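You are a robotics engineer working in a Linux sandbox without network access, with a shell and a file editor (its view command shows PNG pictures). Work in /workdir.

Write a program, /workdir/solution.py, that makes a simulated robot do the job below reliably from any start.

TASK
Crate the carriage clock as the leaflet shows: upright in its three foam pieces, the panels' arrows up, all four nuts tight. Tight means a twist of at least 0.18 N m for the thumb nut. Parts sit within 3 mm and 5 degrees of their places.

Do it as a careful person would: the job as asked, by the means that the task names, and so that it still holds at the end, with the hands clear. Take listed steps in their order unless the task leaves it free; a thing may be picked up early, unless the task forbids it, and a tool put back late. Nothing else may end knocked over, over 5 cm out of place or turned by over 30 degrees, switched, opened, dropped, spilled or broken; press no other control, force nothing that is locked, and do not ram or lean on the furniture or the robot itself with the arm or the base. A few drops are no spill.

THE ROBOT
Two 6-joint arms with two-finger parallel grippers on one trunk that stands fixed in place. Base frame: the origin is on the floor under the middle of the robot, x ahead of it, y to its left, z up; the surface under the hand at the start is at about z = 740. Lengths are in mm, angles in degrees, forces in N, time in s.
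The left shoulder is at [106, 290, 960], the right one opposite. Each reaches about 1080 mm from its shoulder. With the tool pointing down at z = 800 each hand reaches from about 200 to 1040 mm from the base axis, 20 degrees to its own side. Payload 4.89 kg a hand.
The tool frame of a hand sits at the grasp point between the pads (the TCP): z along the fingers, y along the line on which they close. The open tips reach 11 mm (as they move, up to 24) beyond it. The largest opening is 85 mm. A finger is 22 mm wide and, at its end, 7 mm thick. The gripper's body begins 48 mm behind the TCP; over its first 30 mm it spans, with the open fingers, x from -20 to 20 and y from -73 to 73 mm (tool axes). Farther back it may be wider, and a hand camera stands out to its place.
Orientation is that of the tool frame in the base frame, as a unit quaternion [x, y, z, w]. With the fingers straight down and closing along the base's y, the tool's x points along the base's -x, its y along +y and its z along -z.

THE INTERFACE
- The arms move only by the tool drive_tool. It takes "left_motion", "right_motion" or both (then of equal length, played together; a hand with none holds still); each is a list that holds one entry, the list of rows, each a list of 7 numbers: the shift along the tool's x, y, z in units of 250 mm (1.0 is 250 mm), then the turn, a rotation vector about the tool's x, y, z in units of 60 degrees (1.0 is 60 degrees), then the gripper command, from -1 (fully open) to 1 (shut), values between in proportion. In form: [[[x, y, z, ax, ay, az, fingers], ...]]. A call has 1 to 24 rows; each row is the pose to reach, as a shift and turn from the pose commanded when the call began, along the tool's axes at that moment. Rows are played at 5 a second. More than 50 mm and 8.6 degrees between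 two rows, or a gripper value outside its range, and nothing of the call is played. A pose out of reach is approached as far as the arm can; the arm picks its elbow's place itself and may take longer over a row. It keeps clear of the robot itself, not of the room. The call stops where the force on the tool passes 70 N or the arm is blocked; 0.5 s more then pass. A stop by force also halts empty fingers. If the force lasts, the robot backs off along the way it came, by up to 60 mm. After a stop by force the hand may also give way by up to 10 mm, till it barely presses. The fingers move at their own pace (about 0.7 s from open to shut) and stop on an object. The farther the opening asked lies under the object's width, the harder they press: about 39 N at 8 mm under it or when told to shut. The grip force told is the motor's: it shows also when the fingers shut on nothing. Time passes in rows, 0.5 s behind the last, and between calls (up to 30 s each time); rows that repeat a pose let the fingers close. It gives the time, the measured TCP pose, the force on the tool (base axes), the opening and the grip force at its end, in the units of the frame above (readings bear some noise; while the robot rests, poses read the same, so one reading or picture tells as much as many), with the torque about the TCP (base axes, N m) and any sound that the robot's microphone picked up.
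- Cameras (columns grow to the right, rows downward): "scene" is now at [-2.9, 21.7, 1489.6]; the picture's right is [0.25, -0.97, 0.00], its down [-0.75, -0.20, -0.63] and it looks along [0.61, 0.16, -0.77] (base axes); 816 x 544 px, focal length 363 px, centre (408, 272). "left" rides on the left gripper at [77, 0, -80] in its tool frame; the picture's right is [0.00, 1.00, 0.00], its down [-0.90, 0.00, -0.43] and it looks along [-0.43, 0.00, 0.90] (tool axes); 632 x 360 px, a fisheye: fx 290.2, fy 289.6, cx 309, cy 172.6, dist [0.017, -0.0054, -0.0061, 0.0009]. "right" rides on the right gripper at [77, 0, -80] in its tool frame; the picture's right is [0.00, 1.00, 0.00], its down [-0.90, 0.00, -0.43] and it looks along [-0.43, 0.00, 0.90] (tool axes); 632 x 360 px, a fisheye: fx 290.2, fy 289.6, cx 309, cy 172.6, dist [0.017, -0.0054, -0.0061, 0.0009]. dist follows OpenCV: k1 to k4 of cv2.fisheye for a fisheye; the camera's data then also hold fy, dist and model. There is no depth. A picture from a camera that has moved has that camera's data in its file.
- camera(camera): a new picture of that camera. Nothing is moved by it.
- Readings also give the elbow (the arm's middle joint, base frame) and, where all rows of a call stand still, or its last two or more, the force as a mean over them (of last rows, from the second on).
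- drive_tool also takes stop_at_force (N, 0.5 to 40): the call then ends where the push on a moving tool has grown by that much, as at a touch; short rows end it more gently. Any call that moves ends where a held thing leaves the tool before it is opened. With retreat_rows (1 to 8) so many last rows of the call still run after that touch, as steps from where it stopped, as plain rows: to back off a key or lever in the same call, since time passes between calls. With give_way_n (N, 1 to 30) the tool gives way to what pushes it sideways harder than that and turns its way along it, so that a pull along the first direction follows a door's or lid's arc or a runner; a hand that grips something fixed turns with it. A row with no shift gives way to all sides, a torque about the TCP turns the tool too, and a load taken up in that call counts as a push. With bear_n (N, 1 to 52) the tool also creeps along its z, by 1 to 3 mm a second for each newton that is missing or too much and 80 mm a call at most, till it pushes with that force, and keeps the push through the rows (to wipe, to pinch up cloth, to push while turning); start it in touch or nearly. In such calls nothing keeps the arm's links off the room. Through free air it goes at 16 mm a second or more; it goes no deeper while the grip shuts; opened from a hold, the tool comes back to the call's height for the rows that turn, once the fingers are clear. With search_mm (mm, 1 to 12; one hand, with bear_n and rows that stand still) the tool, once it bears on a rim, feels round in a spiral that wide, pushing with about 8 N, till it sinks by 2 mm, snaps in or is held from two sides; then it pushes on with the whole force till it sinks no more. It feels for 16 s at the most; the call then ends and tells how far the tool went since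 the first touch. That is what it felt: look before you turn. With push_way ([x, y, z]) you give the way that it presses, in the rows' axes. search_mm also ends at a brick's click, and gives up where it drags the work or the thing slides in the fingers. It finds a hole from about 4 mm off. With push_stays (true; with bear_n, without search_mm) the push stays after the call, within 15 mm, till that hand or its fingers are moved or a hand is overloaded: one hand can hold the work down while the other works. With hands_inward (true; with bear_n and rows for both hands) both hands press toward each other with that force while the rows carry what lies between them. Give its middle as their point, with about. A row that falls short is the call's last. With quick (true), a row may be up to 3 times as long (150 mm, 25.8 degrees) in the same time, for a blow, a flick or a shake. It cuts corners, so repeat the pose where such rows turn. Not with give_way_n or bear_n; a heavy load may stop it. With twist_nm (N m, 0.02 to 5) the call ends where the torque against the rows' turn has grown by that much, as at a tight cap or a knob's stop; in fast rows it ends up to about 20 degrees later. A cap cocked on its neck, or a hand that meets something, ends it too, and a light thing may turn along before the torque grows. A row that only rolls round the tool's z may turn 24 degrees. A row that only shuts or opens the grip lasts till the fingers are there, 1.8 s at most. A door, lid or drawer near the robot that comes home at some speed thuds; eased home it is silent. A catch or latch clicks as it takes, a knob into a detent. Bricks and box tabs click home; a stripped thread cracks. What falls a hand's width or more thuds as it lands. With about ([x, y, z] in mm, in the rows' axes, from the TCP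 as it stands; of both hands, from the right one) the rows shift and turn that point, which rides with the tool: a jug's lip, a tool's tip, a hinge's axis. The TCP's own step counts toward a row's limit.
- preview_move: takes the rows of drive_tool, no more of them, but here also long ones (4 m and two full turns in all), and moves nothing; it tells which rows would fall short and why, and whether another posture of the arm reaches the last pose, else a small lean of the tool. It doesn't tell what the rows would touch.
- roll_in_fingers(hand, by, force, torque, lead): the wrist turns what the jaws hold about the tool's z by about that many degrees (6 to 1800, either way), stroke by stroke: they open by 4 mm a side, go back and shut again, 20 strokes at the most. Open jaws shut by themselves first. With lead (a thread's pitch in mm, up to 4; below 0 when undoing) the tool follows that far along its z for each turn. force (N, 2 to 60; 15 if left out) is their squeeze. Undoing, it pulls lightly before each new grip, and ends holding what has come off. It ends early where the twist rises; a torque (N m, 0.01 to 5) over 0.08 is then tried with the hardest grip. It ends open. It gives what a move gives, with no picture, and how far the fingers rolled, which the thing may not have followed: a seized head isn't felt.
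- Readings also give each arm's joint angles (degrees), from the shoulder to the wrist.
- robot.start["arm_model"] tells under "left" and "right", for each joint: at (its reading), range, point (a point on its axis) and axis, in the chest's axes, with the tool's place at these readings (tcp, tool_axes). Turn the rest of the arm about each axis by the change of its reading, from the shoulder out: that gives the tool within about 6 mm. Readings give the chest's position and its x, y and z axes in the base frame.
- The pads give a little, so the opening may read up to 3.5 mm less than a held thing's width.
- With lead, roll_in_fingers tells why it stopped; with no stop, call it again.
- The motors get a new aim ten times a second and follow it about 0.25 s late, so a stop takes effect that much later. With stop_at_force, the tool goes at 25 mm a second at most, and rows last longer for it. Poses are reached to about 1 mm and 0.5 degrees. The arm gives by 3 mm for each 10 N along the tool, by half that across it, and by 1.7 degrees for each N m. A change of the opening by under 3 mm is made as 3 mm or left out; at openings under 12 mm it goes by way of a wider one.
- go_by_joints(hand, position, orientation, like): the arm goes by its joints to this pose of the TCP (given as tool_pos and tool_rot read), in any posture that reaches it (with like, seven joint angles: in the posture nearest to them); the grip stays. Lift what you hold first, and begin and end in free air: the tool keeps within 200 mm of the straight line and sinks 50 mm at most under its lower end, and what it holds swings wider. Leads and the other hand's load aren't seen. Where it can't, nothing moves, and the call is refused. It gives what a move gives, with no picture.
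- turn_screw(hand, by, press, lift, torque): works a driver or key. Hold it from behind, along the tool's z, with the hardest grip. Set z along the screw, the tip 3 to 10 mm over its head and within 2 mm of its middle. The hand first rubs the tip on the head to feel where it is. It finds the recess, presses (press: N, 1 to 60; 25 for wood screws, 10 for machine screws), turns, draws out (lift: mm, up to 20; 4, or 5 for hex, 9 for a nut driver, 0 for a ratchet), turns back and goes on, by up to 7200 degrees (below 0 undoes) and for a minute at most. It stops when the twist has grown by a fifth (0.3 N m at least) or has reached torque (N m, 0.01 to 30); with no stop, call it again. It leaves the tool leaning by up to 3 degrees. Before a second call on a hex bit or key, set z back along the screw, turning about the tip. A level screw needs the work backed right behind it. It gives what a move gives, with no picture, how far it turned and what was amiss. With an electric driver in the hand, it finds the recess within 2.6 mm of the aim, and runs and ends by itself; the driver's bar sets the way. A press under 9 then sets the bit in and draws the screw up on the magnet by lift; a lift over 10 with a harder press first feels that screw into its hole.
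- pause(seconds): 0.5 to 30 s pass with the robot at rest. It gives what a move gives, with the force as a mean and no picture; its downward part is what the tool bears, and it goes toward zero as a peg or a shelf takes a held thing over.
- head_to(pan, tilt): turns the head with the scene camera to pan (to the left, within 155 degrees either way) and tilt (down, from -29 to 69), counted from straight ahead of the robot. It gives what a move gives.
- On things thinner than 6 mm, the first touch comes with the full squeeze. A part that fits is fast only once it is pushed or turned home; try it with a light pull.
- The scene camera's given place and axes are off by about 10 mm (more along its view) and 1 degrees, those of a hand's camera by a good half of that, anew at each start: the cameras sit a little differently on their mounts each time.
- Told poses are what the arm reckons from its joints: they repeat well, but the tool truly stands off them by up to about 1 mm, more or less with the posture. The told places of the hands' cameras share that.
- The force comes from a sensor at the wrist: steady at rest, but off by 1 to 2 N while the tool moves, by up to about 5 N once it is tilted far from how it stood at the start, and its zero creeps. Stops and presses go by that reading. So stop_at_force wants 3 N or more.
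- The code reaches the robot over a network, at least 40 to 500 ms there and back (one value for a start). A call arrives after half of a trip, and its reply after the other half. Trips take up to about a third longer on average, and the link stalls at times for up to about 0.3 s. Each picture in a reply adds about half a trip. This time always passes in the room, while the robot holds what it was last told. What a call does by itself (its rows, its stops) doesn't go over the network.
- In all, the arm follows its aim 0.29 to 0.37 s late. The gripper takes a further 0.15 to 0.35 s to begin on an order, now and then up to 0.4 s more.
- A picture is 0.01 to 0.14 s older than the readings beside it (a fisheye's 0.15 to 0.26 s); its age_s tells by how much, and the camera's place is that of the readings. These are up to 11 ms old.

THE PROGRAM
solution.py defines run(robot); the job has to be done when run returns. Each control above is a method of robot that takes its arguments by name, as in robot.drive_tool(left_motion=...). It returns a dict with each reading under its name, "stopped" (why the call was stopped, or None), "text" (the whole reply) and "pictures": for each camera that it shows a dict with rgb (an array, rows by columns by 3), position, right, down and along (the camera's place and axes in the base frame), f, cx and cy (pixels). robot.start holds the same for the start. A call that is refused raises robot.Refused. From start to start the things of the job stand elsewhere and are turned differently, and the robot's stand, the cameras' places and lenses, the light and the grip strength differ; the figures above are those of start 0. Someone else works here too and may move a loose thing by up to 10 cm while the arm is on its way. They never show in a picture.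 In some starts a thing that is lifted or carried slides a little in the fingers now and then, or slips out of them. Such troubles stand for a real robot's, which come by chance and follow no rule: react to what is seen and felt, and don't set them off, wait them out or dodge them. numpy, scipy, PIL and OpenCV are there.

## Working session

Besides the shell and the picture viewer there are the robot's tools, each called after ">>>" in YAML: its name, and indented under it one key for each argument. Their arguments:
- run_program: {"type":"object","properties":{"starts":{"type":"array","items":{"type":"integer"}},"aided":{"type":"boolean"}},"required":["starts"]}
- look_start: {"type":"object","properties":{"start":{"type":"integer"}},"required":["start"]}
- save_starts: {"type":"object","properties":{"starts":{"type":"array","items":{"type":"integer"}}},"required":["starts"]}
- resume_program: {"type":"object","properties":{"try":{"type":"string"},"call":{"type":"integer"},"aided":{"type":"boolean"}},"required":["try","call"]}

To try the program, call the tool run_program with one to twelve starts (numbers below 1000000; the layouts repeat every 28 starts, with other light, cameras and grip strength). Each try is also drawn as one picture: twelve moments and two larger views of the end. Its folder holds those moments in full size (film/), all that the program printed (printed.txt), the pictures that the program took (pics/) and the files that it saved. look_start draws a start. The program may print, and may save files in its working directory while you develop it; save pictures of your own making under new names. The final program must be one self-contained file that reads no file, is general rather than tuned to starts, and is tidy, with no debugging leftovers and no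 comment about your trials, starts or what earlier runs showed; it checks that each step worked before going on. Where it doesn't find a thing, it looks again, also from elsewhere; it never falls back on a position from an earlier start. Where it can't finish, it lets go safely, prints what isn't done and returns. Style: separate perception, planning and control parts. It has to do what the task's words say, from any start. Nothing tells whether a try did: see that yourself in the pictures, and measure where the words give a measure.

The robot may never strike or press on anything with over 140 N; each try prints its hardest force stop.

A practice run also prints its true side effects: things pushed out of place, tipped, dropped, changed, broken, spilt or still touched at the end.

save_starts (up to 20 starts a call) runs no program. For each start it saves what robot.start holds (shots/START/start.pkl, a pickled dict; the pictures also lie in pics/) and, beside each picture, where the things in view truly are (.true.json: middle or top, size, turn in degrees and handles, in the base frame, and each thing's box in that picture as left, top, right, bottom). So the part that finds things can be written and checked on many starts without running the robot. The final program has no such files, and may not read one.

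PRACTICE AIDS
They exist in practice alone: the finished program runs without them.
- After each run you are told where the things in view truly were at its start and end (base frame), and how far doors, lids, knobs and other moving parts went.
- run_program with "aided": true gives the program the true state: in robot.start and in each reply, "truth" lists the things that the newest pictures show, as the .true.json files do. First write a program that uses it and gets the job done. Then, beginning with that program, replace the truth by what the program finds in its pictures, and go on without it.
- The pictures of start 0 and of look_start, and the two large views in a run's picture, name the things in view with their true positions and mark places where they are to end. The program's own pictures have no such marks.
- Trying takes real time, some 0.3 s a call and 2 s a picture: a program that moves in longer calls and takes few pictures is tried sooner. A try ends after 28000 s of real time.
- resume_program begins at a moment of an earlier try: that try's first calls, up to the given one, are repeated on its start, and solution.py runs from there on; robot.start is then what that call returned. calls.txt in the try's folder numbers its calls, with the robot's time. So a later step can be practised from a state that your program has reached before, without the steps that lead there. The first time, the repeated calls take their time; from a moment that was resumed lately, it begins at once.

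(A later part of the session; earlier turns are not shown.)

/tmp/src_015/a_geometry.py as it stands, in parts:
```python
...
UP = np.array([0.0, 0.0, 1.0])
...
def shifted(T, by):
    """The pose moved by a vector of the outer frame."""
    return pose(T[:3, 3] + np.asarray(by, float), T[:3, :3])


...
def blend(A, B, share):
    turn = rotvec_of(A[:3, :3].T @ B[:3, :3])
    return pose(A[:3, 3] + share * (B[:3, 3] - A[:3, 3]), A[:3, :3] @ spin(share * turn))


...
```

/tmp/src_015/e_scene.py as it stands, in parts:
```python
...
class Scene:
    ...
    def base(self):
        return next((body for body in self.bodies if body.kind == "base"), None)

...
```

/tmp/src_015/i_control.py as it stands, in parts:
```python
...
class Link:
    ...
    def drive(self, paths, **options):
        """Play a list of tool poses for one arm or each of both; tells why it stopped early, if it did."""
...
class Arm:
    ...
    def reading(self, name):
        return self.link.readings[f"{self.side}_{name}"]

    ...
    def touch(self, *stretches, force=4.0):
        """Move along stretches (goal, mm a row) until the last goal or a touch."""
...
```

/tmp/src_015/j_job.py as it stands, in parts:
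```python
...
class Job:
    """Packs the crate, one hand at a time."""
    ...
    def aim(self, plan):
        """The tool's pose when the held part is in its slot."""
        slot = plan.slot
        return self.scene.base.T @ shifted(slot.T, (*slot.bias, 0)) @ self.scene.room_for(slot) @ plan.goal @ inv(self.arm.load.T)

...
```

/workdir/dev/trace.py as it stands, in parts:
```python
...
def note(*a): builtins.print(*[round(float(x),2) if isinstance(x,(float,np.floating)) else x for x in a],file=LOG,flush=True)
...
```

```bash
cd /workdir && W=200 dev/lg 015 1 "===== 7" | grep -v "^  view" | sed -n 1,16p; echo ...;  W=200 dev/lg 015 1 "===== 7" | grep -v "^  view" | sed -n '60,110p'
```

```text
===== 7 panel call 260 t 475.2 real 759
== plan panel right slot [ 425 -299  800] tilt 1 lean 0 heading 91 open 22 22 cost 7.02
   #261 drive r  17 t 480.8 [428.3 -301.1 954.3] F[0.3 1.3 -0.4] w 22.6 0.0   e[2.0 -0.8 -1.3] c[1.6 -1.4 -1.3] a0.4
  track panel [0.84] [-0.04  0.07 -0.11 -0.15 -0.14 -0.08]
   #263 drive r saf=4.0 2 t 483.7 [426.4 -299.5 902.5] F[-0.7 0.6 -0.2] w 22.6 0.1   e[0.1 0.0 0.0] c[1.7 -1.2 -1.3] a0.3
  track panel [0.68 0.67 0.65] [-0.18 -0.17 -0.4  -0.01 -0.06 -0.14]
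   #265 drive r saf=4.0 9 t 487.0 [425.6 -298.8 860.4] F[0.1 0.4 -0.5] w 22.6 0.0   e[-0.1 0.3 0.3] c[1.8 -0.9 -1.0] a0.2
  short [-0.28  0.12 -0.31]
   #266 drive r  2 t 488.4 [425.7 -298.8 860.5] F[-0.1 0.5 -0.7] w 5.9 32.2   e[0.1 0.0 0.1] c[1.9 -0.9 -0.9] a0.5
   #267 drive r saf=3.9000000000000004 4 t 493.9 [424.9 -298.7 980.3] F[-0.2 0.9 -1.7] w 5.9 32.5   e[-0.8 0.1 0.4] c[1.0 -0.9 -0.5] a0.0
  load panel [0.62 0.64 0.61 0.56 0.61] [-0.87 -0.19  1.76 -0.02  0.11 -0.16]
   #269 drive r  5 t 495.8 [424.6 -298.5 1043.4] F[0.0 0.3 -0.8] w 5.9 32.4   e[-0.3 0.2 -0.3] c[0.7 -0.7 -0.8] a0.0
   #270 drive r  14 t 499.2 [501.6 -94.9 1047.9] F[-0.1 -0.7 -0.9] w 5.9 32.9   e[-0.9 0.0 0.7] c[-0.6 -0.5 0.1] a0.4
   #271 drive r  14 t 502.7 [575.0 95.2 1049.4] F[-0.3 0.8 -1.1] w 5.9 32.8   e[0.1 0.0 -1.0] c[-1.0 -0.3 0.7] a0.4
   #272 drive r  5 t 504.3 [643.2 95.4 1050.0] F[-0.2 -0.4 -0.3] w 5.9 32.5   e[0.3 0.2 -0.4] c[-0.8 0.2 0.3] a0.4
  load panel [0.42 0.61 0.54 0.55 0.55] [ 1.45  0.39  1.88 -0.11 -0.24  0.23]
...
  height 96.61
   #298 drive r bear_n=8.0 search_mm=3 2 t 598.9 [653.2 89.9 971.2] F[-0.2 -0.1 -0.5] w 5.9 32.1 r2 (right hand): it sank and bears again or is held from two sides {'the right tool went since the firs
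   #299 drive r saf=6 9 t 600.0 [653.1 90.6 970.4] F[0.3 0.6 -1.0] w 5.9 32.0 r1 (right hand): TOUCH  
  height 81.11
   #300 drive r bear_n=8.0 search_mm=4 2 t 604.0 [653.5 95.9 954.1] F[0.5 -0.8 1.5] w 5.9 32.2 r2 (right hand): it sank and bears again or is held from two sides {'the right tool went since the first 
   #301 drive r saf=6 9 t 605.1 [653.4 95.9 954.1] F[0.2 0.1 0.4] w 5.9 32.4 r1 (right hand): TOUCH  
  height 64.81
   #302 drive r bear_n=8.0 search_mm=5 2 t 614.6 [652.1 98.8 934.0] F[0.4 0.5 0.9] w 5.9 32.5 r2 (right hand): it sank and bears again or is held from two sides {'the right tool went since the first t
   #303 drive r saf=12 4 t 616.1 [650.8 97.1 953.7] F[-0.2 1.0 -1.1] w 5.9 32.6   e[-1.3 -1.7 -103.6] c[-1.3 -1.7 -103.6] a0.2
   #304 drive r  19 t 620.6 [651.7 76.6 1057.5] F[-0.1 0.3 -1.3] w 5.9 32.1   e[0.3 0.6 0.2] c[-1.1 -1.2 -103.4] a0.2
  load panel [0.09 0.11 0.32 0.15 0.09] [ 5.03 -0.81  7.51  0.53 -0.25 -1.6 ]
  crate [0.75] 1019 [ 2.18  3.75 -0.1   0.07 -0.   -0.89]
  off 10.74 [  3.21  -7.45 -39.  ]
   #306 drive r saf=5 4 t 623.7 [654.7 68.4 1019.1] F[0.8 -0.2 -0.9] w 5.9 32.5   e[-0.2 -0.8 0.6] c[-1.2 -1.9 -102.8] a0.2
  load panel [0.25 0.29 0.32 0.23 0.35] [-1.56  0.34 10.73  0.55  9.08  0.65]
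  crate [0.75] 1024 [ 0.24 -0.48  0.33 -0.01  0.02 -0.01]
  off 14.9 [0.04 5.63 9.19]
   #308 drive r saf=5 6 t 625.9 [655.0 73.9 1028.0] F[0.7 0.4 -0.1] w 5.9 31.9   e[0.3 -0.1 -0.3] c[-1.0 -2.1 -103.1] a0.4
  load panel [0.38 0.52 0.43 0.49 0.38] [ 0.14  0.4   0.83 -0.11 -2.    0.29]
  crate [0.73] 753 [ 0.08  0.37 -0.48  0.02  0.03 -0.03]
  off 2.75 [-0.53  0.23  0.35]
   #310 drive r saf=5 3 t 627.6 [654.4 74.4 1028.3] F[0.1 -0.2 -0.8] w 5.9 32.4   e[-0.1 0.3 -0.0] c[-1.1 -1.8 -103.1] a0.3
  load panel [0.41 0.44 0.36 0.17 0.15] [-0.4  -0.5  -0.72  0.08  0.36 -0.13]
  crate [0.75] 780 [-0.1   0.24 -0.32 -0.03 -0.03  0.18]
  off 1.44 [ 0.84 -0.17 -0.66]
   #312 drive r saf=4 19 t 632.7 [656.0 75.6 964.1] F[1.1 0.7 0.3] w 5.9 32.7 r11 (right hand): TOUCH  
  height 57.96
   #313 drive r bear_n=8.0 search_mm=2 2 t 647.2 [654.0 81.6 929.2] F[0.6 -0.1 0.4] w 5.9 32.9 r2 (right hand): it sank and bears again or is held from two sides {'the right tool went since the first 
   #314 drive r saf=6 8 t 648.3 [654.1 81.6 928.8] F[0.3 0.4 0.8] w 5.9 32.6 r1 (right hand): TOUCH  
  height 22.66
   #315 drive r bear_n=8.0 search_mm=3 2 t 665.5 [654.4 81.1 924.1] F[2.1 5.6 7.2] w 5.9 31.9  {'the right tool went since the first touch': [0.5 -1.2 -3.5]} 
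   #316 drive r saf=6 8 t 666.6 [654.5 80.9 924.3] F[1.4 3.1 1.4] w 5.9 32.6 r2 (right hand): TOUCH  
  height 18.16
   #317 drive r bear_n=8.0 search_mm=4 2 t 683.9 [654.1 75.5 922.3] F[0.9 0.2 6.4] w 5.9 32.6  {'the right tool went since the first touch': [-0.1 -5.2 -1.9]} 
   #318 drive r saf=6 8 t 684.9 [654.8 75.0 922.6] F[1.5 0.7 1.6] w 5.9 32.9 r2 (right hand): TOUCH  
  height 16.46
   #319 drive r bear_n=8.0 search_mm=5 2 t 702.1 [650.3 66.6 921.8] F[6.0 -0.2 8.3] w 5.9 32.5  {'the right tool went since the first touch': [-3.8 -8.4 -0.8]} 
   #320 drive r saf=12 4 t 708.5 [648.0 64.8 1060.4] F[1.0 0.3 -0.4] w 5.9 32.8   e[-2.3 -1.8 -14.2] c[-2.3 -1.8 -14.2] a0.7
   #321 drive r  15 t 712.2 [654.9 74.4 1075.3] F[0.7 0.1 -0.1] w 5.9 32.2   e[-0.3 0.2 0.7] c[-2.6 -1.8 -13.5] a0.2
  load panel [0.21 0.19 0.17 0.26 0.23] [-2.85  0.01 -5.7   0.23  5.8   0.01]
  crate [0.25 0.43 0.14] 1089 [ 6.83  1.14 -0.02  0.    0.02 -4.23]
  off 17.5 [  0.43 -12.7  -47.33]
   #323 drive r saf=5 6 t 716.3 [655.4 61.4 1027.9] F[-0.3 -0.1 0.3] w 5.9 32.4   e[0.1 -0.3 -0.1] c[-2.4 -1.7 -13.7] a0.1
  load panel [0.35 0.48 0.22 0.28 0.35] [ 1.3  -0.18 -0.49 -0.46 -1.76 -0.25]
  crate [0.43 0.4 0.06] 1166 [-0.09  0.27  0.07 -0.06  0.   -0.96]
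  off 4.53 [ 0.71 -2.44  0.02]
   #325 drive r saf=5 3 t 718.6 [656.0 59.2 1027.5] F[-0.5 -0.1 -0.3] w 5.9 31.9   e[-0.1 0.2 -0.4] c[-2.5 -1.5 -14.1] a0.2
  load panel [0.49 0.52 0.22 0.37 0.38] [ 0.11  0.04 -0.33  0.29 -2.19  0.05]
  crate [0.44 0.43 0.1] 1152 [ 1.04 -0.67 -0.59 -0.05  0.02 -1.13]
  off 5.89 [-0.81 -3.19 -0.53]
   #327 drive r saf=5 3 t 720.6 [655.6 56.3 1027.7] F[0.4 0.2 0.1] w 5.9 32.4   e[0.4 0.3 0.7] c[-2.1 -1.2 -13.4] a0.2
```

```bash
cd /workdir && W=170 dev/lg 015 1 "===== 7" | grep -v "^  view" | sed -n '110,175p'; grep -h "e\[" runs/015_start*/log.txt | awk '{for(i=1;i<=NF;i++) if($i ~ /^e\[/){x=$i; gsub(/e\[/,"",x); y=$(i+1); z=$(i+2); gsub(/\]/,"",z); if (x*x+y*y+z*z>25) print $0}}' | cut -c1-170 | head -40
```

```text
   #327 drive r saf=5 3 t 720.6 [655.6 56.3 1027.7] F[0.4 0.2 0.1] w 5.9 32.4   e[0.4 0.3 0.7] c[-2.1 -1.2 -13.4] a0.2
  load panel [0.45 0.38 0.5 0.35 0.42] [-1.62 -0.15  8.52  0.52 -0.24 -0.28]
  crate [0.47 0.47 0.16] 1136 [ 0.42  0.87  0.18 -0.02 -0.01 -1.96]
  off 2.75 [1.07 0.29 7.87]
   #329 drive r saf=5 5 t 723.0 [656.7 56.1 1035.3] F[0.3 0.2 0.1] w 5.9 32.4   e[0.0 -0.5 -0.3] c[-2.1 -1.7 -13.7] a0.3
   #330 drive r saf=4 18 t 728.9 [656.7 56.0 936.1] F[0.1 -0.1 0.5] w 5.9 32.7 r11 (right hand): TOUCH  
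  height 21.14
   #331 drive r bear_n=8.0 search_mm=2 2 t 737.2 [655.9 58.4 930.7] F[0.3 0.7 1.0] w 5.9 32.1 r2 (right hand): it sank and bears again or is held from two sides {'the rig
   #332 drive r saf=6 8 t 738.3 [656.1 58.9 930.4] F[0.1 0.1 -1.1] w 5.9 32.1 r3 (right hand): TOUCH  
  height 15.44
   #333 drive r bear_n=8.0 search_mm=3 2 t 741.3 [657.2 61.8 923.5] F[-0.2 0.0 1.3] w 5.9 32.2 r2 (right hand): it sank and bears again or is held from two sides {'the ri
   #334 drive r saf=6 6 t 742.5 [657.4 61.9 923.4] F[0.5 0.9 1.0] w 5.9 31.9 r3 (right hand): TOUCH  
  height 8.44
   #335 drive r bear_n=8.0 search_mm=4 2 t 750.5 [657.4 55.7 911.3] F[1.0 -0.3 0.3] w 5.9 31.7 r2 (right hand): it sank and bears again or is held from two sides {'the ri
   #336 drive r  2 t 752.5 [657.4 55.7 911.3] F[0.9 0.3 0.1] w 21.8 0.0   e[0.0 0.0 0.0] c[0.0 0.0 0.0] a0.1
   #337 drive r  11 t 755.3 [657.3 55.8 971.4] F[0.5 0.5 -1.3] w 21.8 0.0   e[-0.1 0.1 0.1] c[-0.0 0.2 0.1] a0.1
  crate [0.45 0.41 0.34] 1068 [ 0.98 -0.68  0.01 -0.01  0.   -0.51]
  track panel [0.47 0.53 0.56] [ 3.56  9.62 -8.98  7.67  5.19 -2.4 ]
  seated panel 0.39 True [ 0.04  0.89  0.   -0.    0.    0.18]
   #339 drive r  5 t 758.0 [585.7 56.4 971.9] F[0.5 -0.2 -0.2] w 21.8 0.1   e[0.1 0.6 0.5] c[0.1 0.8 0.6] a0.0
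   #340 drive r  19 t 762.4 [586.2 72.1 1009.8] F[0.3 0.6 0.4] w 21.8 0.0   e[0.6 -0.0 -0.2] c[0.7 0.8 0.4] a0.3
   #342 drive r  15 t 766.2 [576.9 120.9 999.5] F[-0.4 0.5 -0.2] w 21.8 0.2   e[-0.0 -0.4 -0.5] c[0.8 0.3 -0.3] a0.3
   #344 drive r  9 t 768.7 [516.6 130.7 1020.5] F[0.7 0.4 0.4] w 21.8 0.1   e[-0.1 0.7 0.5] c[0.9 1.3 0.5] a0.5
   #346 drive r  9 t 771.3 [545.0 71.4 969.4] F[0.0 0.4 -0.1] w 21.8 0.1   e[-0.6 -0.7 -0.6] c[0.1 0.4 0.0] a0.4
   #348 drive r  9 t 773.9 [517.5 14.4 1020.6] F[0.2 0.8 -0.3] w 21.8 0.1   e[0.8 0.1 0.6] c[0.6 0.8 0.8] a0.4
   #350 drive r  9 t 776.4 [577.0 23.6 999.2] F[0.4 0.2 0.6] w 21.8 0.0   e[0.1 0.7 -0.8] c[0.7 1.2 -0.2] a0.4
  crate [0.51 0.64 0.58] 6933 [-1.93  1.62  0.02  0.11 -0.19 -3.34]
  track panel [0.23 0.23 0.22] [-8.71 11.49 -4.62  5.4   1.18 -0.56]
  seated panel 0.24 False [-0.01 -1.51  0.    0.   -0.    0.76]
FOUND lacking {'bar': 1} low []
SETBACK check the panel does not sit right
PRINT panel: the panel does not sit right
== plan panel left slot [650  50 820] tilt 0 lean 0 heading 70 open 22 22 cost 8.48
   #352 drive r  11 t 797.5 [480.3 -375.5 1044.6] F[-0.1 1.0 0.4] w 21.8 0.0   e[0.7 -0.9 0.9] c[-1.3 0.9 1.2] a0.6
   #353 drive r  10 t 800.1 [399.8 -699.2 1081.0] F[0.5 0.7 0.3] w 21.8 0.1   e[-0.2 0.8 1.0] c[-0.7 1.6 2.4] a0.5
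   #354 drive l  18 t 804.4 [547.4 73.5 969.4] F[-0.3 0.1 -0.3] w 48.1 0.0   e[-0.3 0.0 -0.6] c[-0.7 0.4 -0.0] a0.2
  crate [0.75] 1080 [-0.28 -0.24  0.35  0.05 -0.09  0.03]
   #356 drive l  18 t 808.9 [649.6 50.9 975.2] F[-0.4 -0.3 -0.3] w 21.8 0.1   e[-0.3 -0.4 -0.5] c[-0.9 0.4 -0.3] a0.5
  track panel [0.58 0.69 0.57] [-3.28  0.7   3.32  1.93  1.66 -1.12]
   #358 drive l saf=4.0 2 t 811.9 [645.5 52.2 927.1] F[-0.2 -0.6 0.3] w 21.8 0.0   e[0.3 0.7 1.3] c[-0.7 1.0 1.0] a0.4
  track panel [0.41 0.42 0.38] [-1.52  0.14 -1.92  0.4  -0.25 -1.12]
   #360 drive l saf=4.0 8 t 815.1 [647.8 53.6 881.6] F[0.0 -0.5 0.6] w 21.8 0.1   e[0.6 -0.6 -0.4] c[-0.1 0.1 0.6] a0.2
  short [ 0.33 -0.8   0.39]
   #361 drive l  2 t 816.7 [647.8 53.6 881.6] F[-0.2 -0.5 0.6] w 0.0 26.6   e[0.0 0.0 0.0] c[-0.1 0.1 0.6] a0.0
   #362 drive l  2 t 818.1 [647.6 53.7 881.5] F[0.0 -0.2 0.1] w 21.8 0.0   e[-0.2 0.1 -0.1] c[-0.3 0.2 0.5] a0.0
   #363 drive l  8 t 820.4 [644.1 53.4 950.8] F[-0.2 -0.5 -0.8] w 21.8 0.0   e[-0.3 0.2 -0.6] c[-0.5 0.7 -0.1] a0.0
SETBACK fetch the fingers did not close on the panel
PRINT panel: the fingers did not close on the panel
   #364 drive l  18 t 824.7 [587.7 54.1 1010.6] F[-0.1 -0.5 -0.4] w 21.8 0.1   e[0.1 -0.4 0.6] c[-0.3 0.4 0.5] a0.3
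   #366 drive l  14 t 828.4 [586.8 103.9 1000.0] F[0.0 -0.8 -0.5] w 21.8 0.2   e[-0.8 0.1 0.0] c[-1.1 0.4 0.2] a0.3
   #368 drive l  9 t 831.0 [581.6 112.3 1019.9] F[0.0 -0.3 -0.5] w 21.8 0.1   e[0.6 -0.1 -0.1] c[-0.6 0.4 0.1] a0.3
   #370 drive l  9 t 833.6 [587.0 54.8 969.9] F[-0.2 -0.1 0.0] w 21.8 0.0   e[-0.6 0.3 -0.1] c[-0.6 0.4 0.3] a0.7
   #372 drive l  9 t 836.1 [580.8 -3.1 1019.9] F[0.1 -0.1 -0.7] w 21.8 0.1   e[-0.2 0.2 -0.1] c[-0.9 0.6 0.1] a0.4
   #374 drive l  9 t 838.7 [587.9 5.1 999.9] F[-0.2 -0.3 -0.1] w 21.8 0.2   e[0.3 -0.2 -0.1] c[-0.7 0.3 -0.1] a0.3
FOUND lacking {'bar': 1} low []
== plan panel left slot [649  54 822] tilt 3 lean 0 heading 68 open 22 22 cost 14.73
   #376 drive l  10 t 859.1 [650.7 72.2 977.7] F[-0.6 -0.3 -0.4] w 21.8 0.1   e[0.6 -0.1 0.4] c[-0.1 0.2 0.2] a0.1
  track panel [0.49 0.46 0.41] [-0.05 -0.3   0.02  0.57 -0.13  1.7 ]
   #378 drive l saf=4.0 2 t 862.2 [650.3 74.1 924.2] F[-0.2 -0.4 0.3] w 21.8 0.2   e[-0.1 0.3 -0.0] c[-0.2 0.4 0.2] a0.2
  track panel [0.45 0.51 0.31] [ 4.18  5.38 -3.94  2.62 -0.76 -0.08]
   #380 drive l saf=4.0 9 t 865.6 [652.0 71.3 878.8] F[-0.3 -0.7 1.5] w 21.8 0.1   e[-0.3 0.1 0.9] c[-0.6 0.4 1.0] a0.2
  short [ 0.01  0.19 -0.89]
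   #381 drive l  2 t 867.1 [651.9 71.2 878.1] F[-0.4 -0.1 0.8] w 0.0 27.6   e[-0.1 -0.1 -0.7] c[-0.7 0.3 0.3] a0.0
   #382 drive l  2 t 868.5 [652.0 71.1 878.0] F[-0.4 -0.1 0.6] w 21.8 0.1   e[0.1 -0.1 -0.1] c[-0.6 0.2 0.2] a0.1
   #383 drive l  8 t 870.8 [645.6 73.2 947.3] F[-0.1 -0.4 -0.5] w 21.8 0.1   e[0.3 -0.2 -0.3] c[-0.2 0.4 -0.1] a0.0
SETBACK fetch the fingers did not close on the panel
   #442 drive r saf=12 2 t 1333.9 [559.3 139.4 1030.6] F[0.4 -1.1 -0.5] w 6.1 37.3   e[2.5 -1.9 -4.6] c[2.5 -1.9 -4.6] a0.1 M [0.16, 0.08, 0.02]
   #584 drive r saf=12 4 t 1878.9 [604.9 138.4 1072.7] F[0.7 -0.6 0.8] w 6.1 37.3   e[-1.2 -0.3 -5.6] c[-1.2 -0.3 -5.6] a0.8 M [0.04, 0.14, 0.02]
   #58 drive r  11 t 112.0 [513.0 -459.8 890.4] F[-0.7 -0.3 2.8] w 48.1 0.1   e[112.6 -0.3 -13.7] c[112.7 0.2 -13.7] a0.0 M [-0.05, 0.29, 0.03]
   #59 drive r  12 t 112.9 [513.1 -459.8 890.3] F[-0.7 -0.1 2.8] w 48.1 0.1   e[113.1 240.2 -189.7] c[225.8 240.4 -203.4] a59.8 M [-0.05, 0.28, 0.02]
   #135 drive r  6 t 286.6 [512.9 -460.1 890.4] F[-0.2 0.2 2.6] w 48.1 0.1   e[113.0 -0.2 -15.1] c[269.4 240.6 -308.7] a0.0 M [-0.1, 0.28, -0.03]
   #136 drive r  16 t 287.4 [512.9 -460.1 890.4] F[-0.3 -0.1 2.6] w 48.1 0.1   e[113.0 -555.4 -79.8] c[258.5 -314.4 -448.6] a59.8 M [-0.07, 0.28, -0.01]
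   #137 drive r  7 t 288.2 [511.2 -452.3 892.0] F[-0.8 -0.2 2.9] w 48.1 0.0   e[-23.7 -547.6 -78.2] c[212.5 -647.6 -428.6] a59.2 M [-0.04, 0.28, 0.03]
   #139 drive r  6 t 289.6 [511.3 -452.6 891.6] F[-0.1 -0.4 2.7] w 48.1 0.0   e[111.4 -0.3 -12.4] c[106.2 -647.7 -463.7] a0.1 M [-0.03, 0.3, 0.05]
   #140 drive r  16 t 290.5 [511.3 -452.5 891.6] F[-0.2 -0.4 2.7] w 48.1 0.0   e[111.4 -547.8 -118.4] c[-43.8 -1196.1 -406.2] a59.1 M [-0.04, 0.29, 0.04]
   #141 drive r  7 t 291.3 [511.3 -452.5 891.6] F[-0.2 -0.3 2.8] w 48.1 0.0   e[-63.6 -547.8 -118.4] c[10.3 -1531.5 -358.6] a59.1 M [-0.04, 0.32, 0.03]
   #143 drive r  6 t 292.4 [511.3 -452.5 891.6] F[-0.1 -0.4 2.7] w 48.1 0.1   e[111.4 0.0 -12.5] c[-14.4 -1532.2 -249.3] a0.0 M [-0.04, 0.31, 0.04]
   #144 drive r  11 t 293.2 [511.3 -452.5 891.6] F[-0.2 -0.2 2.7] w 48.1 0.2   e[111.4 -312.0 -62.6] c[7.5 -1845.1 -125.7] a51.5 M [-0.05, 0.3, 0.02]
   #145 drive r  11 t 294.1 [511.3 -452.5 891.6] F[0.1 -0.4 2.8] w 48.1 0.1   e[111.4 -597.0 -108.4] c[373.3 -2216.8 -277.9] a96.3 M [-0.04, 0.33, 0.04]
   #146 drive r  7 t 294.9 [511.3 -452.5 891.6] F[-0.1 -0.4 2.5] w 48.1 0.1   e[-54.9 -597.0 -108.4] c[351.9 -2110.3 -604.3] a96.3 M [-0.04, 0.28, 0.03]
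   #148 drive r  6 t 295.9 [511.3 -452.5 891.6] F[-0.3 -0.3 2.7] w 48.1 0.0   e[111.4 0.0 -12.4] c[421.4 -2034.6 -649.0] a0.0 M [-0.05, 0.3, 0.03]
   #149 drive r  18 t 296.7 [511.3 -452.5 891.6] F[-0.3 -0.3 2.5] w 48.1 0.0   e[111.4 -605.7 -128.4] c[26.1 -1694.1 -1000.5] a70.3 M [-0.05, 0.27, 0.04]
   #150 drive r  6 t 297.6 [511.3 -452.6 891.6] F[-0.2 -0.1 2.8] w 48.1 0.1   e[5.3 -605.8 -128.4] c[-267.0 -1735.8 -990.0] a70.3 M [-0.05, 0.32, 0.0]
   #152 drive r  6 t 298.6 [511.3 -452.5 891.6] F[-0.3 -0.2 2.7] w 48.1 0.1   e[111.4 0.1 -12.2] c[-316.6 -1663.4 -920.3] a0.0 M [-0.06, 0.3, 0.02]
   #153 drive r  16 t 299.5 [511.3 -452.5 891.6] F[-0.3 -0.2 2.9] w 48.1 0.0   e[111.4 -547.8 -78.4] c[-831.4 -1887.8 -862.4] a59.1 M [-0.06, 0.31, 0.03]
   #154 drive r  7 t 300.3 [511.3 -452.5 891.6] F[-0.2 -0.2 2.5] w 48.1 0.0   e[-23.6 -547.8 -78.4] c[-1104.6 -2093.5 -902.5] a59.1 M [-0.05, 0.29, 0.02]
   #156 drive r  6 t 301.4 [511.3 -452.5 891.6] F[-0.3 -0.5 2.9] w 48.1 0.0   e[111.4 0.0 -12.1] c[-1075.0 -2167.1 -823.4] a0.0 M [-0.02, 0.33, 0.06]
   #157 drive r  17 t 302.2 [511.3 -452.5 891.6] F[-0.1 -0.1 2.7] w 48.1 0.0   e[111.4 -490.0 -128.4] c[-1420.3 -2550.7 -874.8] a70.4 M [-0.06, 0.31, 0.0]
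   #158 drive r  6 t 303.1 [511.3 -452.5 891.6] F[-0.2 -0.3 2.8] w 48.1 0.1   e[5.3 -490.0 -128.4] c[-1588.1 -2789.6 -827.9] a70.4 M [-0.05, 0.32, 0.03]
   #160 drive r  6 t 304.1 [511.3 -452.5 891.6] F[-0.3 -0.5 2.6] w 48.1 0.1   e[111.4 0.0 -12.2] c[-1541.8 -2834.9 -919.3] a0.0 M [-0.02, 0.29, 0.06]
   #161 drive r  11 t 304.9 [511.3 -452.5 891.6] F[-0.3 -0.3 2.8] w 48.1 0.0   e[111.4 -260.6 -62.5] c[-1575.8 -3122.5 -938.1] a51.6 M [-0.05, 0.31, 0.03]
   #162 drive r  11 t 305.8 [511.3 -452.5 891.6] F[-0.2 -0.2 2.9] w 48.1 0.2   e[111.4 -498.6 -108.4] c[-1455.1 -3598.7 -1040.9] a96.5 M [-0.05, 0.34, 0.03]
   #163 drive r  7 t 306.6 [511.3 -452.5 891.6] F[-0.4 -0.2 2.7] w 48.1 0.0   e[-54.9 -498.6 -108.4] c[-1426.1 -3730.2 -1325.5] a96.5 M [-0.06, 0.3, 0.03]
   #165 drive r  6 t 311.2 [511.3 -452.5 891.6] F[-0.2 -0.4 2.7] w 48.1 0.0   e[111.4 0.0 -12.0] c[-1498.9 -3788.2 -1263.1] a0.0 M [-0.03, 0.3, 0.05]
   #166 drive r  13 t 312.0 [511.3 -452.5 891.6] F[-0.3 -0.3 2.5] w 48.1 0.1   e[111.4 -164.9 -41.7] c[-1677.6 -3858.3 -1330.1] a61.8 M [-0.06, 0.27, 0.02]
   #167 drive r  12 t 312.9 [511.3 -452.5 891.6] F[-0.3 -0.4 2.7] w 48.1 0.1   e[111.4 -304.5 -66.9] c[-1642.4 -3972.6 -1607.9] a111.1 M [-0.04, 0.31, 0.05]
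   #168 drive r  6 t 313.7 [511.3 -452.5 891.6] F[-0.6 -0.4 2.8] w 48.1 0.0   e[-14.8 -304.5 -66.9] c[-1539.2 -3882.9 -1565.0] a111.1 M [-0.04, 0.28, 0.04]
   #170 drive r  8 t 314.9 [511.3 -452.5 891.6] F[-0.3 -0.1 2.6] w 48.1 0.1   e[57.5 -0.1 -34.4] c[-1489.3 -3910.5 -1529.9] a0.0 M [-0.06, 0.28, 0.01]
   #171 drive r  17 t 315.8 [511.3 -452.5 891.6] F[-0.4 -0.1 2.9] w 48.1 0.0   e[111.4 -304.5 -118.4] c[-1399.6 -3754.7 -1235.3] a59.1 M [-0.06, 0.31, 0.01]
   #172 drive r  7 t 316.7 [511.3 -452.5 891.6] F[-0.2 -0.4 2.7] w 48.1 0.1   e[-63.6 -304.5 -118.4] c[-1524.3 -3511.0 -1064.6] a59.1 M [-0.05, 0.31, 0.03]
   #174 drive r  6 t 317.8 [511.3 -452.5 891.6] F[-0.3 -0.3 2.6] w 48.1 0.1   e[111.4 0.0 -11.6] c[-1601.2 -3560.5 -999.9] a0.0 M [-0.04, 0.28, 0.04]
   #175 drive r  11 t 318.6 [511.3 -452.5 891.6] F[-0.3 0.0 2.8] w 48.1 0.1   e[111.4 -184.8 -62.2] c[-1716.4 -3445.0 -845.4] a51.5 M [-0.08, 0.31, 0.0]
   #176 drive r  11 t 319.4 [511.3 -452.5 891.6] F[-0.3 -0.3 2.6] w 48.1 0.1   e[111.4 -353.7 -108.4] c[-1819.6 -3094.4 -916.7] a96.3 M [-0.05, 0.29, 0.05]
   #177 drive r  6 t 320.3 [511.3 -452.5 891.6] F[-0.2 -0.2 2.7] w 48.1 0.0   e[-6.1 -353.7 -108.4] c[-1665.7 -3119.3 -1035.9] a96.3 M [-0.05, 0.31, 0.04]
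   #179 drive r  6 t 321.3 [511.3 -452.5 891.6] F[-0.3 -0.2 2.6] w 48.1 0.0   e[111.4 0.0 -11.6] c[-1662.5 -3132.2 -1147.1] a0.0 M [-0.05, 0.28, 0.02]
   #180 drive r  17 t 322.2 [511.3 -452.5 891.6] F[-0.4 -0.3 2.4] w 48.1 0.1   e[111.4 -362.3 -128.4] c[-1385.0 -3407.9 -1231.9] a70.3 M [-0.05, 0.26, 0.04]
```

```bash
cd /workdir && ls runs/015_start1 | grep -v "^v\|^state" ; sed -n '300,305p' runs/015_start1/calls.txt | cut -c1-400; grep -n "#5[5-9] \|#13[3-7] " runs/015_start*/log.txt | grep -i "513\.\|512\.9" | cut -c1-80 | head -3; grep -B12 -A3 "#58 drive r  11 t 112.0" runs/015_start*/log.txt | cut -c1-230
```

```text
calls.txt
film
film.png
log.txt
pics
printed.txt
solution.py
300 604.0 s drive_tool
301 605.1 s drive_tool
302 614.6 s drive_tool
303 616.1 s drive_tool
304 620.6 s drive_tool
305 620.7 s camera
runs/015_start1/log.txt:69:   #58 drive r  11 t 112.0 [513.0 -459.8 890.4] F[-0.
runs/015_start1/log.txt:70:   #59 drive r  12 t 112.9 [513.1 -459.8 890.3] F[-0.
runs/015_start1/log.txt:211:   #135 drive r  6 t 286.6 [512.9 -460.1 890.4] F[-0
runs/015_start1/log.txt-  view 28 r
runs/015_start1/log.txt-  load post [0.8, 0.78] [-0.1   0.02 -0.   -0.    0.    0.  ]
runs/015_start1/log.txt-   #51 drive r  11 t 94.1 [539.4 -263.8 952.5] F[-0.7 1.2 1.5] w 30.0 34.5   e[0.5 0.7 0.0] c[-0.2 0.2 1.0] a0.3 M [-0.17, 0.12, -0.12]
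runs/015_start1/log.txt-   #52 drive r  10 t 96.8 [567.8 -460.1 949.6] F[-1.1 1.0 2.1] w 30.0 33.6   e[0.2 -0.1 -1.0] c[-0.0 0.1 1.0] a0.2 M [-0.17, 0.21, -0.14]
runs/015_start1/log.txt-   #53 drive r saf=5 3 t 102.2 [567.2 -460.1 829.8] F[-1.1 0.9 2.6] w 30.0 33.8   e[-0.4 -0.1 -0.4] c[-0.3 -0.3 0.6] a0.4 M [-0.15, 0.28, -0.09]
runs/015_start1/log.txt-  view 29 r
runs/015_start1/log.txt-  load post [0.77, 0.77] [-0.18  0.01  0.   -0.   -0.    0.  ]
runs/015_start1/log.txt-   #55 drive r saf=3 14 t 105.2 [567.5 -460.0 806.0] F[-1.0 1.5 2.8] w 30.0 33.9 r12 (right hand): TOUCH   M [-0.16, 0.24, -0.13]
runs/015_start1/log.txt-  stands [-0.03  0.03  0.96]
runs/015_start1/log.txt-   #56 drive r  2 t 106.7 [567.5 -460.0 806.0] F[-1.1 1.3 2.8] w 48.1 0.0   e[0.0 0.0 0.0] c[0.0 0.0 0.0] a0.2 M [-0.16, 0.25, -0.14]
runs/015_start1/log.txt-   #57 drive r  11 t 109.5 [567.6 -459.5 866.0] F[-1.2 -0.1 2.1] w 48.1 0.0   e[0.1 0.5 0.0] c[0.1 0.5 0.0] a0.2 M [-0.07, 0.15, -0.02]
runs/015_start1/log.txt-== plan cradle left slot [465 319 756] tilt 0 lean 0 heading -6 open 15 15 cost 1.91
runs/015_start1/log.txt:   #58 drive r  11 t 112.0 [513.0 -459.8 890.4] F[-0.7 -0.3 2.8] w 48.1 0.1   e[112.6 -0.3 -13.7] c[112.7 0.2 -13.7] a0.0 M [-0.05, 0.29, 0.03]
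runs/015_start1/log.txt-   #59 drive r  12 t 112.9 [513.1 -459.8 890.3] F[-0.7 -0.1 2.8] w 48.1 0.1   e[113.1 240.2 -189.7] c[225.8 240.4 -203.4] a59.8 M [-0.05, 0.28, 0.02]
runs/015_start1/log.txt-   #60 drive l  18 t 117.1 [534.7 94.0 968.4] F[0.1 0.1 -0.2] w 85.1 0.1   e[-0.7 -0.3 -1.1] c[-1.6 -0.9 -0.6] a0.2 M [-0.01, 0.02, -0.01]
runs/015_start1/log.txt-  view 30 l
```

```bash
cd /workdir && W=190 dev/lg 015 5 "===== 0" | grep -v "^  view" | grep "seated\|=====\|PRINT" | head -20; W=190 dev/lg 015 5 "===== 3" | grep -v "^  view" | sed -n '8,48p'
```

```text
===== 0 cradle call 37 t 36.0 real 266
  seated cradle 0.76 False [-0.53 -0.43 -0.   -0.    0.    0.01]
===== 1 clock call 56 t 110.3 real 329
  seated clock 0.56 False [ 0.42  0.18 -0.   -0.    0.   -0.  ]
===== 2 collar call 75 t 155.2 real 376
  seated collar 0.86 False [-0.84  0.01  0.   -0.    0.   -0.12]
===== 3 post call 93 t 197.0 real 417
PRINT post: the post left the fingers
PRINT post: the post left the fingers
PRINT post: the post left the fingers
PRINT post: the post did not go in
PRINT post: the post is not where it was
PRINT post: the post lies otherwise than planned
PRINT post: the post did not go in
PRINT post: the post is not where it was
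PRINT post: the post lies otherwise than planned
PRINT post: the way was blocked
PRINT Stopped: the post could not be put in.
PRINT Not done: post post post post panel panel panel panel pad top bar bar nut nut nut nut
  track post [0.85] [-0.04 -0.08  0.23  0.04 -0.01  0.02]
   #100 drive l saf=4.0 9 t 213.7 [519.0 -19.0 862.6] F[-0.1 0.7 0.3] w 47.7 0.0   e[0.3 -0.3 -0.3] c[0.6 -0.1 -0.6] a0.3
  short [ 0.29 -0.26  0.27]
   #101 drive l  2 t 215.4 [519.0 -19.0 862.7] F[-0.1 0.5 0.5] w 30.0 28.6   e[0.0 0.0 0.1] c[0.6 -0.1 -0.5] a0.2
   #102 drive l saf=3.9000000000000004 4 t 220.9 [518.7 -18.8 979.5] F[-0.2 0.6 -0.8] w 30.0 28.5   e[-0.3 0.2 -0.0] c[0.4 0.1 -0.5] a0.0
  load post [0.8 0.87] [-0.87 -0.22  0.38 -0.44  0.15 -0.04]
   #104 drive l  5 t 223.0 [518.9 -19.7 1042.3] F[-0.3 0.6 -0.8] w 30.0 28.3   e[0.2 -0.9 0.2] c[0.6 -0.8 -0.3] a0.0
   #105 drive l  16 t 227.0 [575.7 264.1 1049.3] F[-0.2 0.2 -0.9] w 30.0 29.1   e[1.0 0.0 0.3] c[-0.5 -0.3 0.1] a0.2
   #106 drive l  5 t 228.7 [641.6 264.3 1049.2] F[-0.3 0.2 -0.6] w 30.0 29.1   e[-0.3 0.2 0.2] c[-0.8 0.3 0.1] a0.4
  load post [0.86 0.82] [ 0.01  0.04 -0.   -0.    0.    0.  ]
  crate [0.84] 569 [ 1.69 -0.37  0.09  0.03 -0.1   0.12]
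  off 1.82 [ -0.2   -1.37 -11.39]
   #108 drive l saf=5 2 t 230.4 [641.8 263.3 1037.5] F[0.6 0.8 -0.5] w 30.0 28.9   e[0.4 0.4 -0.3] c[-0.4 0.7 -0.2] a0.2
  load post [0.86 0.83] [-0.02  0.01 -0.   -0.    0.    0.  ]
  crate [0.85] 537 [-0.33  0.25 -0.15  0.01 -0.03 -0.1 ]
  off 0.46 [ 0.01 -0.34  0.13]
   #110 drive l saf=4 19 t 235.7 [641.9 262.8 967.9] F[-0.1 0.8 -0.9] w 30.0 28.9 r10 (left hand): TOUCH  
  height 87.27
   #111 drive l bear_n=8.0 search_mm=2 2 t 239.8 [641.8 263.5 954.4] F[-0.4 1.1 5.5] w 30.0 28.4 r2 (left hand): it sank and bears again or is held from two sides {'the left tool went since 
   #112 drive l saf=6 9 t 240.9 [641.7 263.6 954.7] F[0.0 0.6 1.9] w 30.0 28.9 r1 (left hand): TOUCH  
  height 74.07
   #113 drive l bear_n=8.0 search_mm=3 2 t 244.2 [642.2 263.9 946.5] F[0.6 0.4 0.8] w 30.0 28.9 r2 (left hand): it sank and bears again or is held from two sides {'the left tool went since t
   #114 drive l saf=6 9 t 245.3 [642.2 264.1 947.2] F[0.7 0.9 0.5] w 30.0 28.9 r1 (left hand): TOUCH  
  height 66.57
   #115 drive l bear_n=8.0 search_mm=4 2 t 248.3 [641.2 264.0 940.1] F[0.4 1.4 6.2] w 30.0 29.3 r2 (left hand): it sank and bears again or is held from two sides {'the left tool went since t
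   #116 drive l saf=6 9 t 249.7 [641.4 264.1 937.5] F[0.4 0.2 1.3] w 30.0 28.5 r1 (left hand): TOUCH  
  height 56.87
   #117 drive l bear_n=8.0 search_mm=5 2 t 252.3 [641.0 263.1 932.0] F[0.1 0.2 2.9] w 30.0 28.8 r2 (left hand): it sank and bears again or is held from two sides {'the left tool went since t
   #118 drive l saf=12 3 t 257.7 [640.8 263.2 1047.3] F[0.2 0.2 -0.6] w 30.0 29.1   e[-0.2 0.1 -1.3] c[-0.2 0.1 -1.3] a0.1
   #119 drive l  5 t 259.5 [642.1 262.7 1048.5] F[-0.6 0.2 -0.4] w 30.0 28.7   e[0.3 -0.3 -0.1] c[0.1 -0.2 -1.5] a0.1
  load post [0.43 0.54 0.46 0.44 0.49] [-0.93  0.38 -0.53  0.85  0.09 -0.32]
  crate [0.81] 520 [-0.91  0.87 -0.08 -0.05 -0.1  -0.3 ]
  off 1.57 [  0.14   0.62 -11.48]
   #121 drive l saf=5 2 t 261.3 [641.8 263.4 1037.4] F[0.0 0.3 -0.6] w 30.0 28.9   e[-0.4 0.1 0.4] c[-0.3 -0.0 -1.1] a0.2
  load post [0.52 0.52 0.42 0.45 0.43] [ 0.21  0.02  0.    0.    0.   -0.  ]
  crate [0.85] 503 [ 0.56 -0.57 -0.26 -0.02 -0.07  0.25]
  off 0.83 [-0.31 -0.45 -0.48]
   #123 drive l saf=4 19 t 265.5 [642.0 263.1 997.3] F[0.0 0.2 0.6] w 30.0 28.5 r9 (left hand): TOUCH  
  height 117.38
   #124 drive l bear_n=8.0 search_mm=2 2 t 276.1 [641.6 264.9 924.0] F[0.4 0.9 0.5] w 30.0 29.2 r2 (left hand): it sank and bears again or is held from two sides {'the left tool went since t
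   #125 drive l saf=6 8 t 277.2 [641.5 265.0 924.1] F[-0.9 1.7 7.8] w 30.4 28.8 r1 (left hand): TOUCH  
```

```bash
cd /workdir && cat > dev/x_probe.py <<'E'
def probe(arm, goal, tag):
    arm.link.drive({arm:[blend(arm.tool,goal,0.5),goal,goal,goal,goal]})
    B=JOB[0].scene.base.T[:3,:3].T
    note('PROBE',tag,'at',B@(arm.tool-probe.ref)[:3,3],'F',B@(np.array(arm.reading('force'))-probe.F),'M',B@(np.array(arm.reading('ft_torque'))-probe.M))
    return np.array(arm.reading('force'))-probe.F
def slide_in(self, plan, aside):
    arm, slot, goal = self.arm, plan.slot, self.aim(plan)
    B=self.scene.base.T[:3,:3]
    probe.ref=goal
    arm.link.drive({arm:[arm.tool]*4}); probe.F=np.array(arm.reading('force')); probe.M=np.array(arm.reading('ft_torque'))
    arm.touch((shifted(goal,UP*152),3),(shifted(goal,UP*140),1.5),(shifted(goal,UP*100),40),force=4)
    for h in (96,):
        for axis in (0,1):
            for d in (0,0.7,1.4,2.1,0.7,0,-0.7,-1.4,-2.1,-0.7,0):
                probe(arm,shifted(goal,UP*h+B[:,axis]*d),'h%d ax%d d%.1f'%(h,axis,d))
    for h in (92,90,88,86,84,82,78,74,70,66,62):
        if probe(arm,shifted(goal,UP*h),'h%d'%h)[2]>9: break
    for axis in (0,1):
        for d in (0,0.7,1.4,2.1,0.7,0,-0.7,-1.4,-2.1,-0.7,0):
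            probe(arm,shifted(goal,UP*h+B[:,axis]*d),'h%d ax%d d%.1f'%(h,axis,d))
    for h in range(h-6,0,-6):
        if probe(arm,shifted(goal,UP*h),'h%d'%h)[2]>9: break
    probe(arm,shifted(goal,UP*0.5),'end')
    return True
Job.slide_in=slide_in
E
dev/mk 5 /workdir/runs/015_start5/state_03.pkl dev/x_probe.py
```

```text
built 2348 lines
```

>>> resume_program:
  try: "015_start5"
  call: 93

```text
start 5: the program ran to its end; ended at 518 s after 174 calls; force stops 0; side effects: none; picture: runs/016_start5/film.png
truly, at the start (base frame, mm): crate base middle [575.0, 195.0, 826.0], turned -90.0 degrees; foam cradle middle [509.0, 374.0, 757.0], turned 107.0 degrees; foam collar middle [730.0, 551.0, 767.0], turned -88.0 degrees; foam pad middle [538.0, 553.0, 750.0], turned 7.0 degrees; carriage clock middle [634.0, 370.0, 778.0], turned 168.0 degrees; corner post middle [441.0, 13.0, 803.0], turned -96.0 degrees; side panel middle [433.0, -194.0, 800.0], turned -92.0 degrees; corner post middle [475.0, 72.0, 795.0], turned -39.0 degrees; side panel middle [473.0, -195.0, 800.0], turned -92.0 degrees; corner post middle [634.0, -189.0, 795.0], turned 123.0 degrees; side panel middle [513.0, -197.0, 800.0], turned -92.0 degrees; corner post middle [518.0, -19.0, 803.0], turned -88.0 degrees; side panel middle [553.0, -198.0, 800.0], turned -92.0 degrees; crate top middle [773.0, -147.0, 750.0], turned -102.0 degrees; clamp bar middle [591.0, -14.0, 746.0], turned -87.0 degrees; clamp bar middle [638.0, 10.0, 746.0], turned -90.0 degrees
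truly, at the end (base frame, mm): crate base middle [574.0, 194.0, 826.0], turned -90.0 degrees; foam cradle middle [573.0, 194.0, 783.0], turned 90.0 degrees; foam collar middle [574.0, 195.0, 827.0], turned 180.0 degrees; foam pad middle [538.0, 553.0, 750.0], turned 7.0 degrees; carriage clock middle [574.0, 193.0, 816.0], turned -90.0 degrees; corner post middle [441.0, 13.0, 803.0], turned -96.0 degrees; side panel middle [433.0, -194.0, 800.0], turned -92.0 degrees; corner post middle [475.0, 72.0, 795.0], turned -39.0 degrees; side panel middle [473.0, -195.0, 800.0], turned -92.0 degrees; corner post middle [642.0, 126.0, 821.0], turned 90.0 degrees; side panel middle [513.0, -197.0, 800.0], turned -92.0 degrees; corner post middle [642.0, 261.0, 821.0], turned -180.0 degrees; side panel middle [553.0, -198.0, 800.0], turned -92.0 degrees; crate top middle [773.0, -147.0, 750.0], turned -102.0 degrees; clamp bar middle [591.0, -14.0, 746.0], turned -87.0 degrees; clamp bar middle [638.0, 10.0, 746.0], turned -90.0 degrees
Stopped: dev stop.
Not done: post, post, panel, panel, panel, panel, pad, top, bar, bar, nut, nut, nut, nut
```

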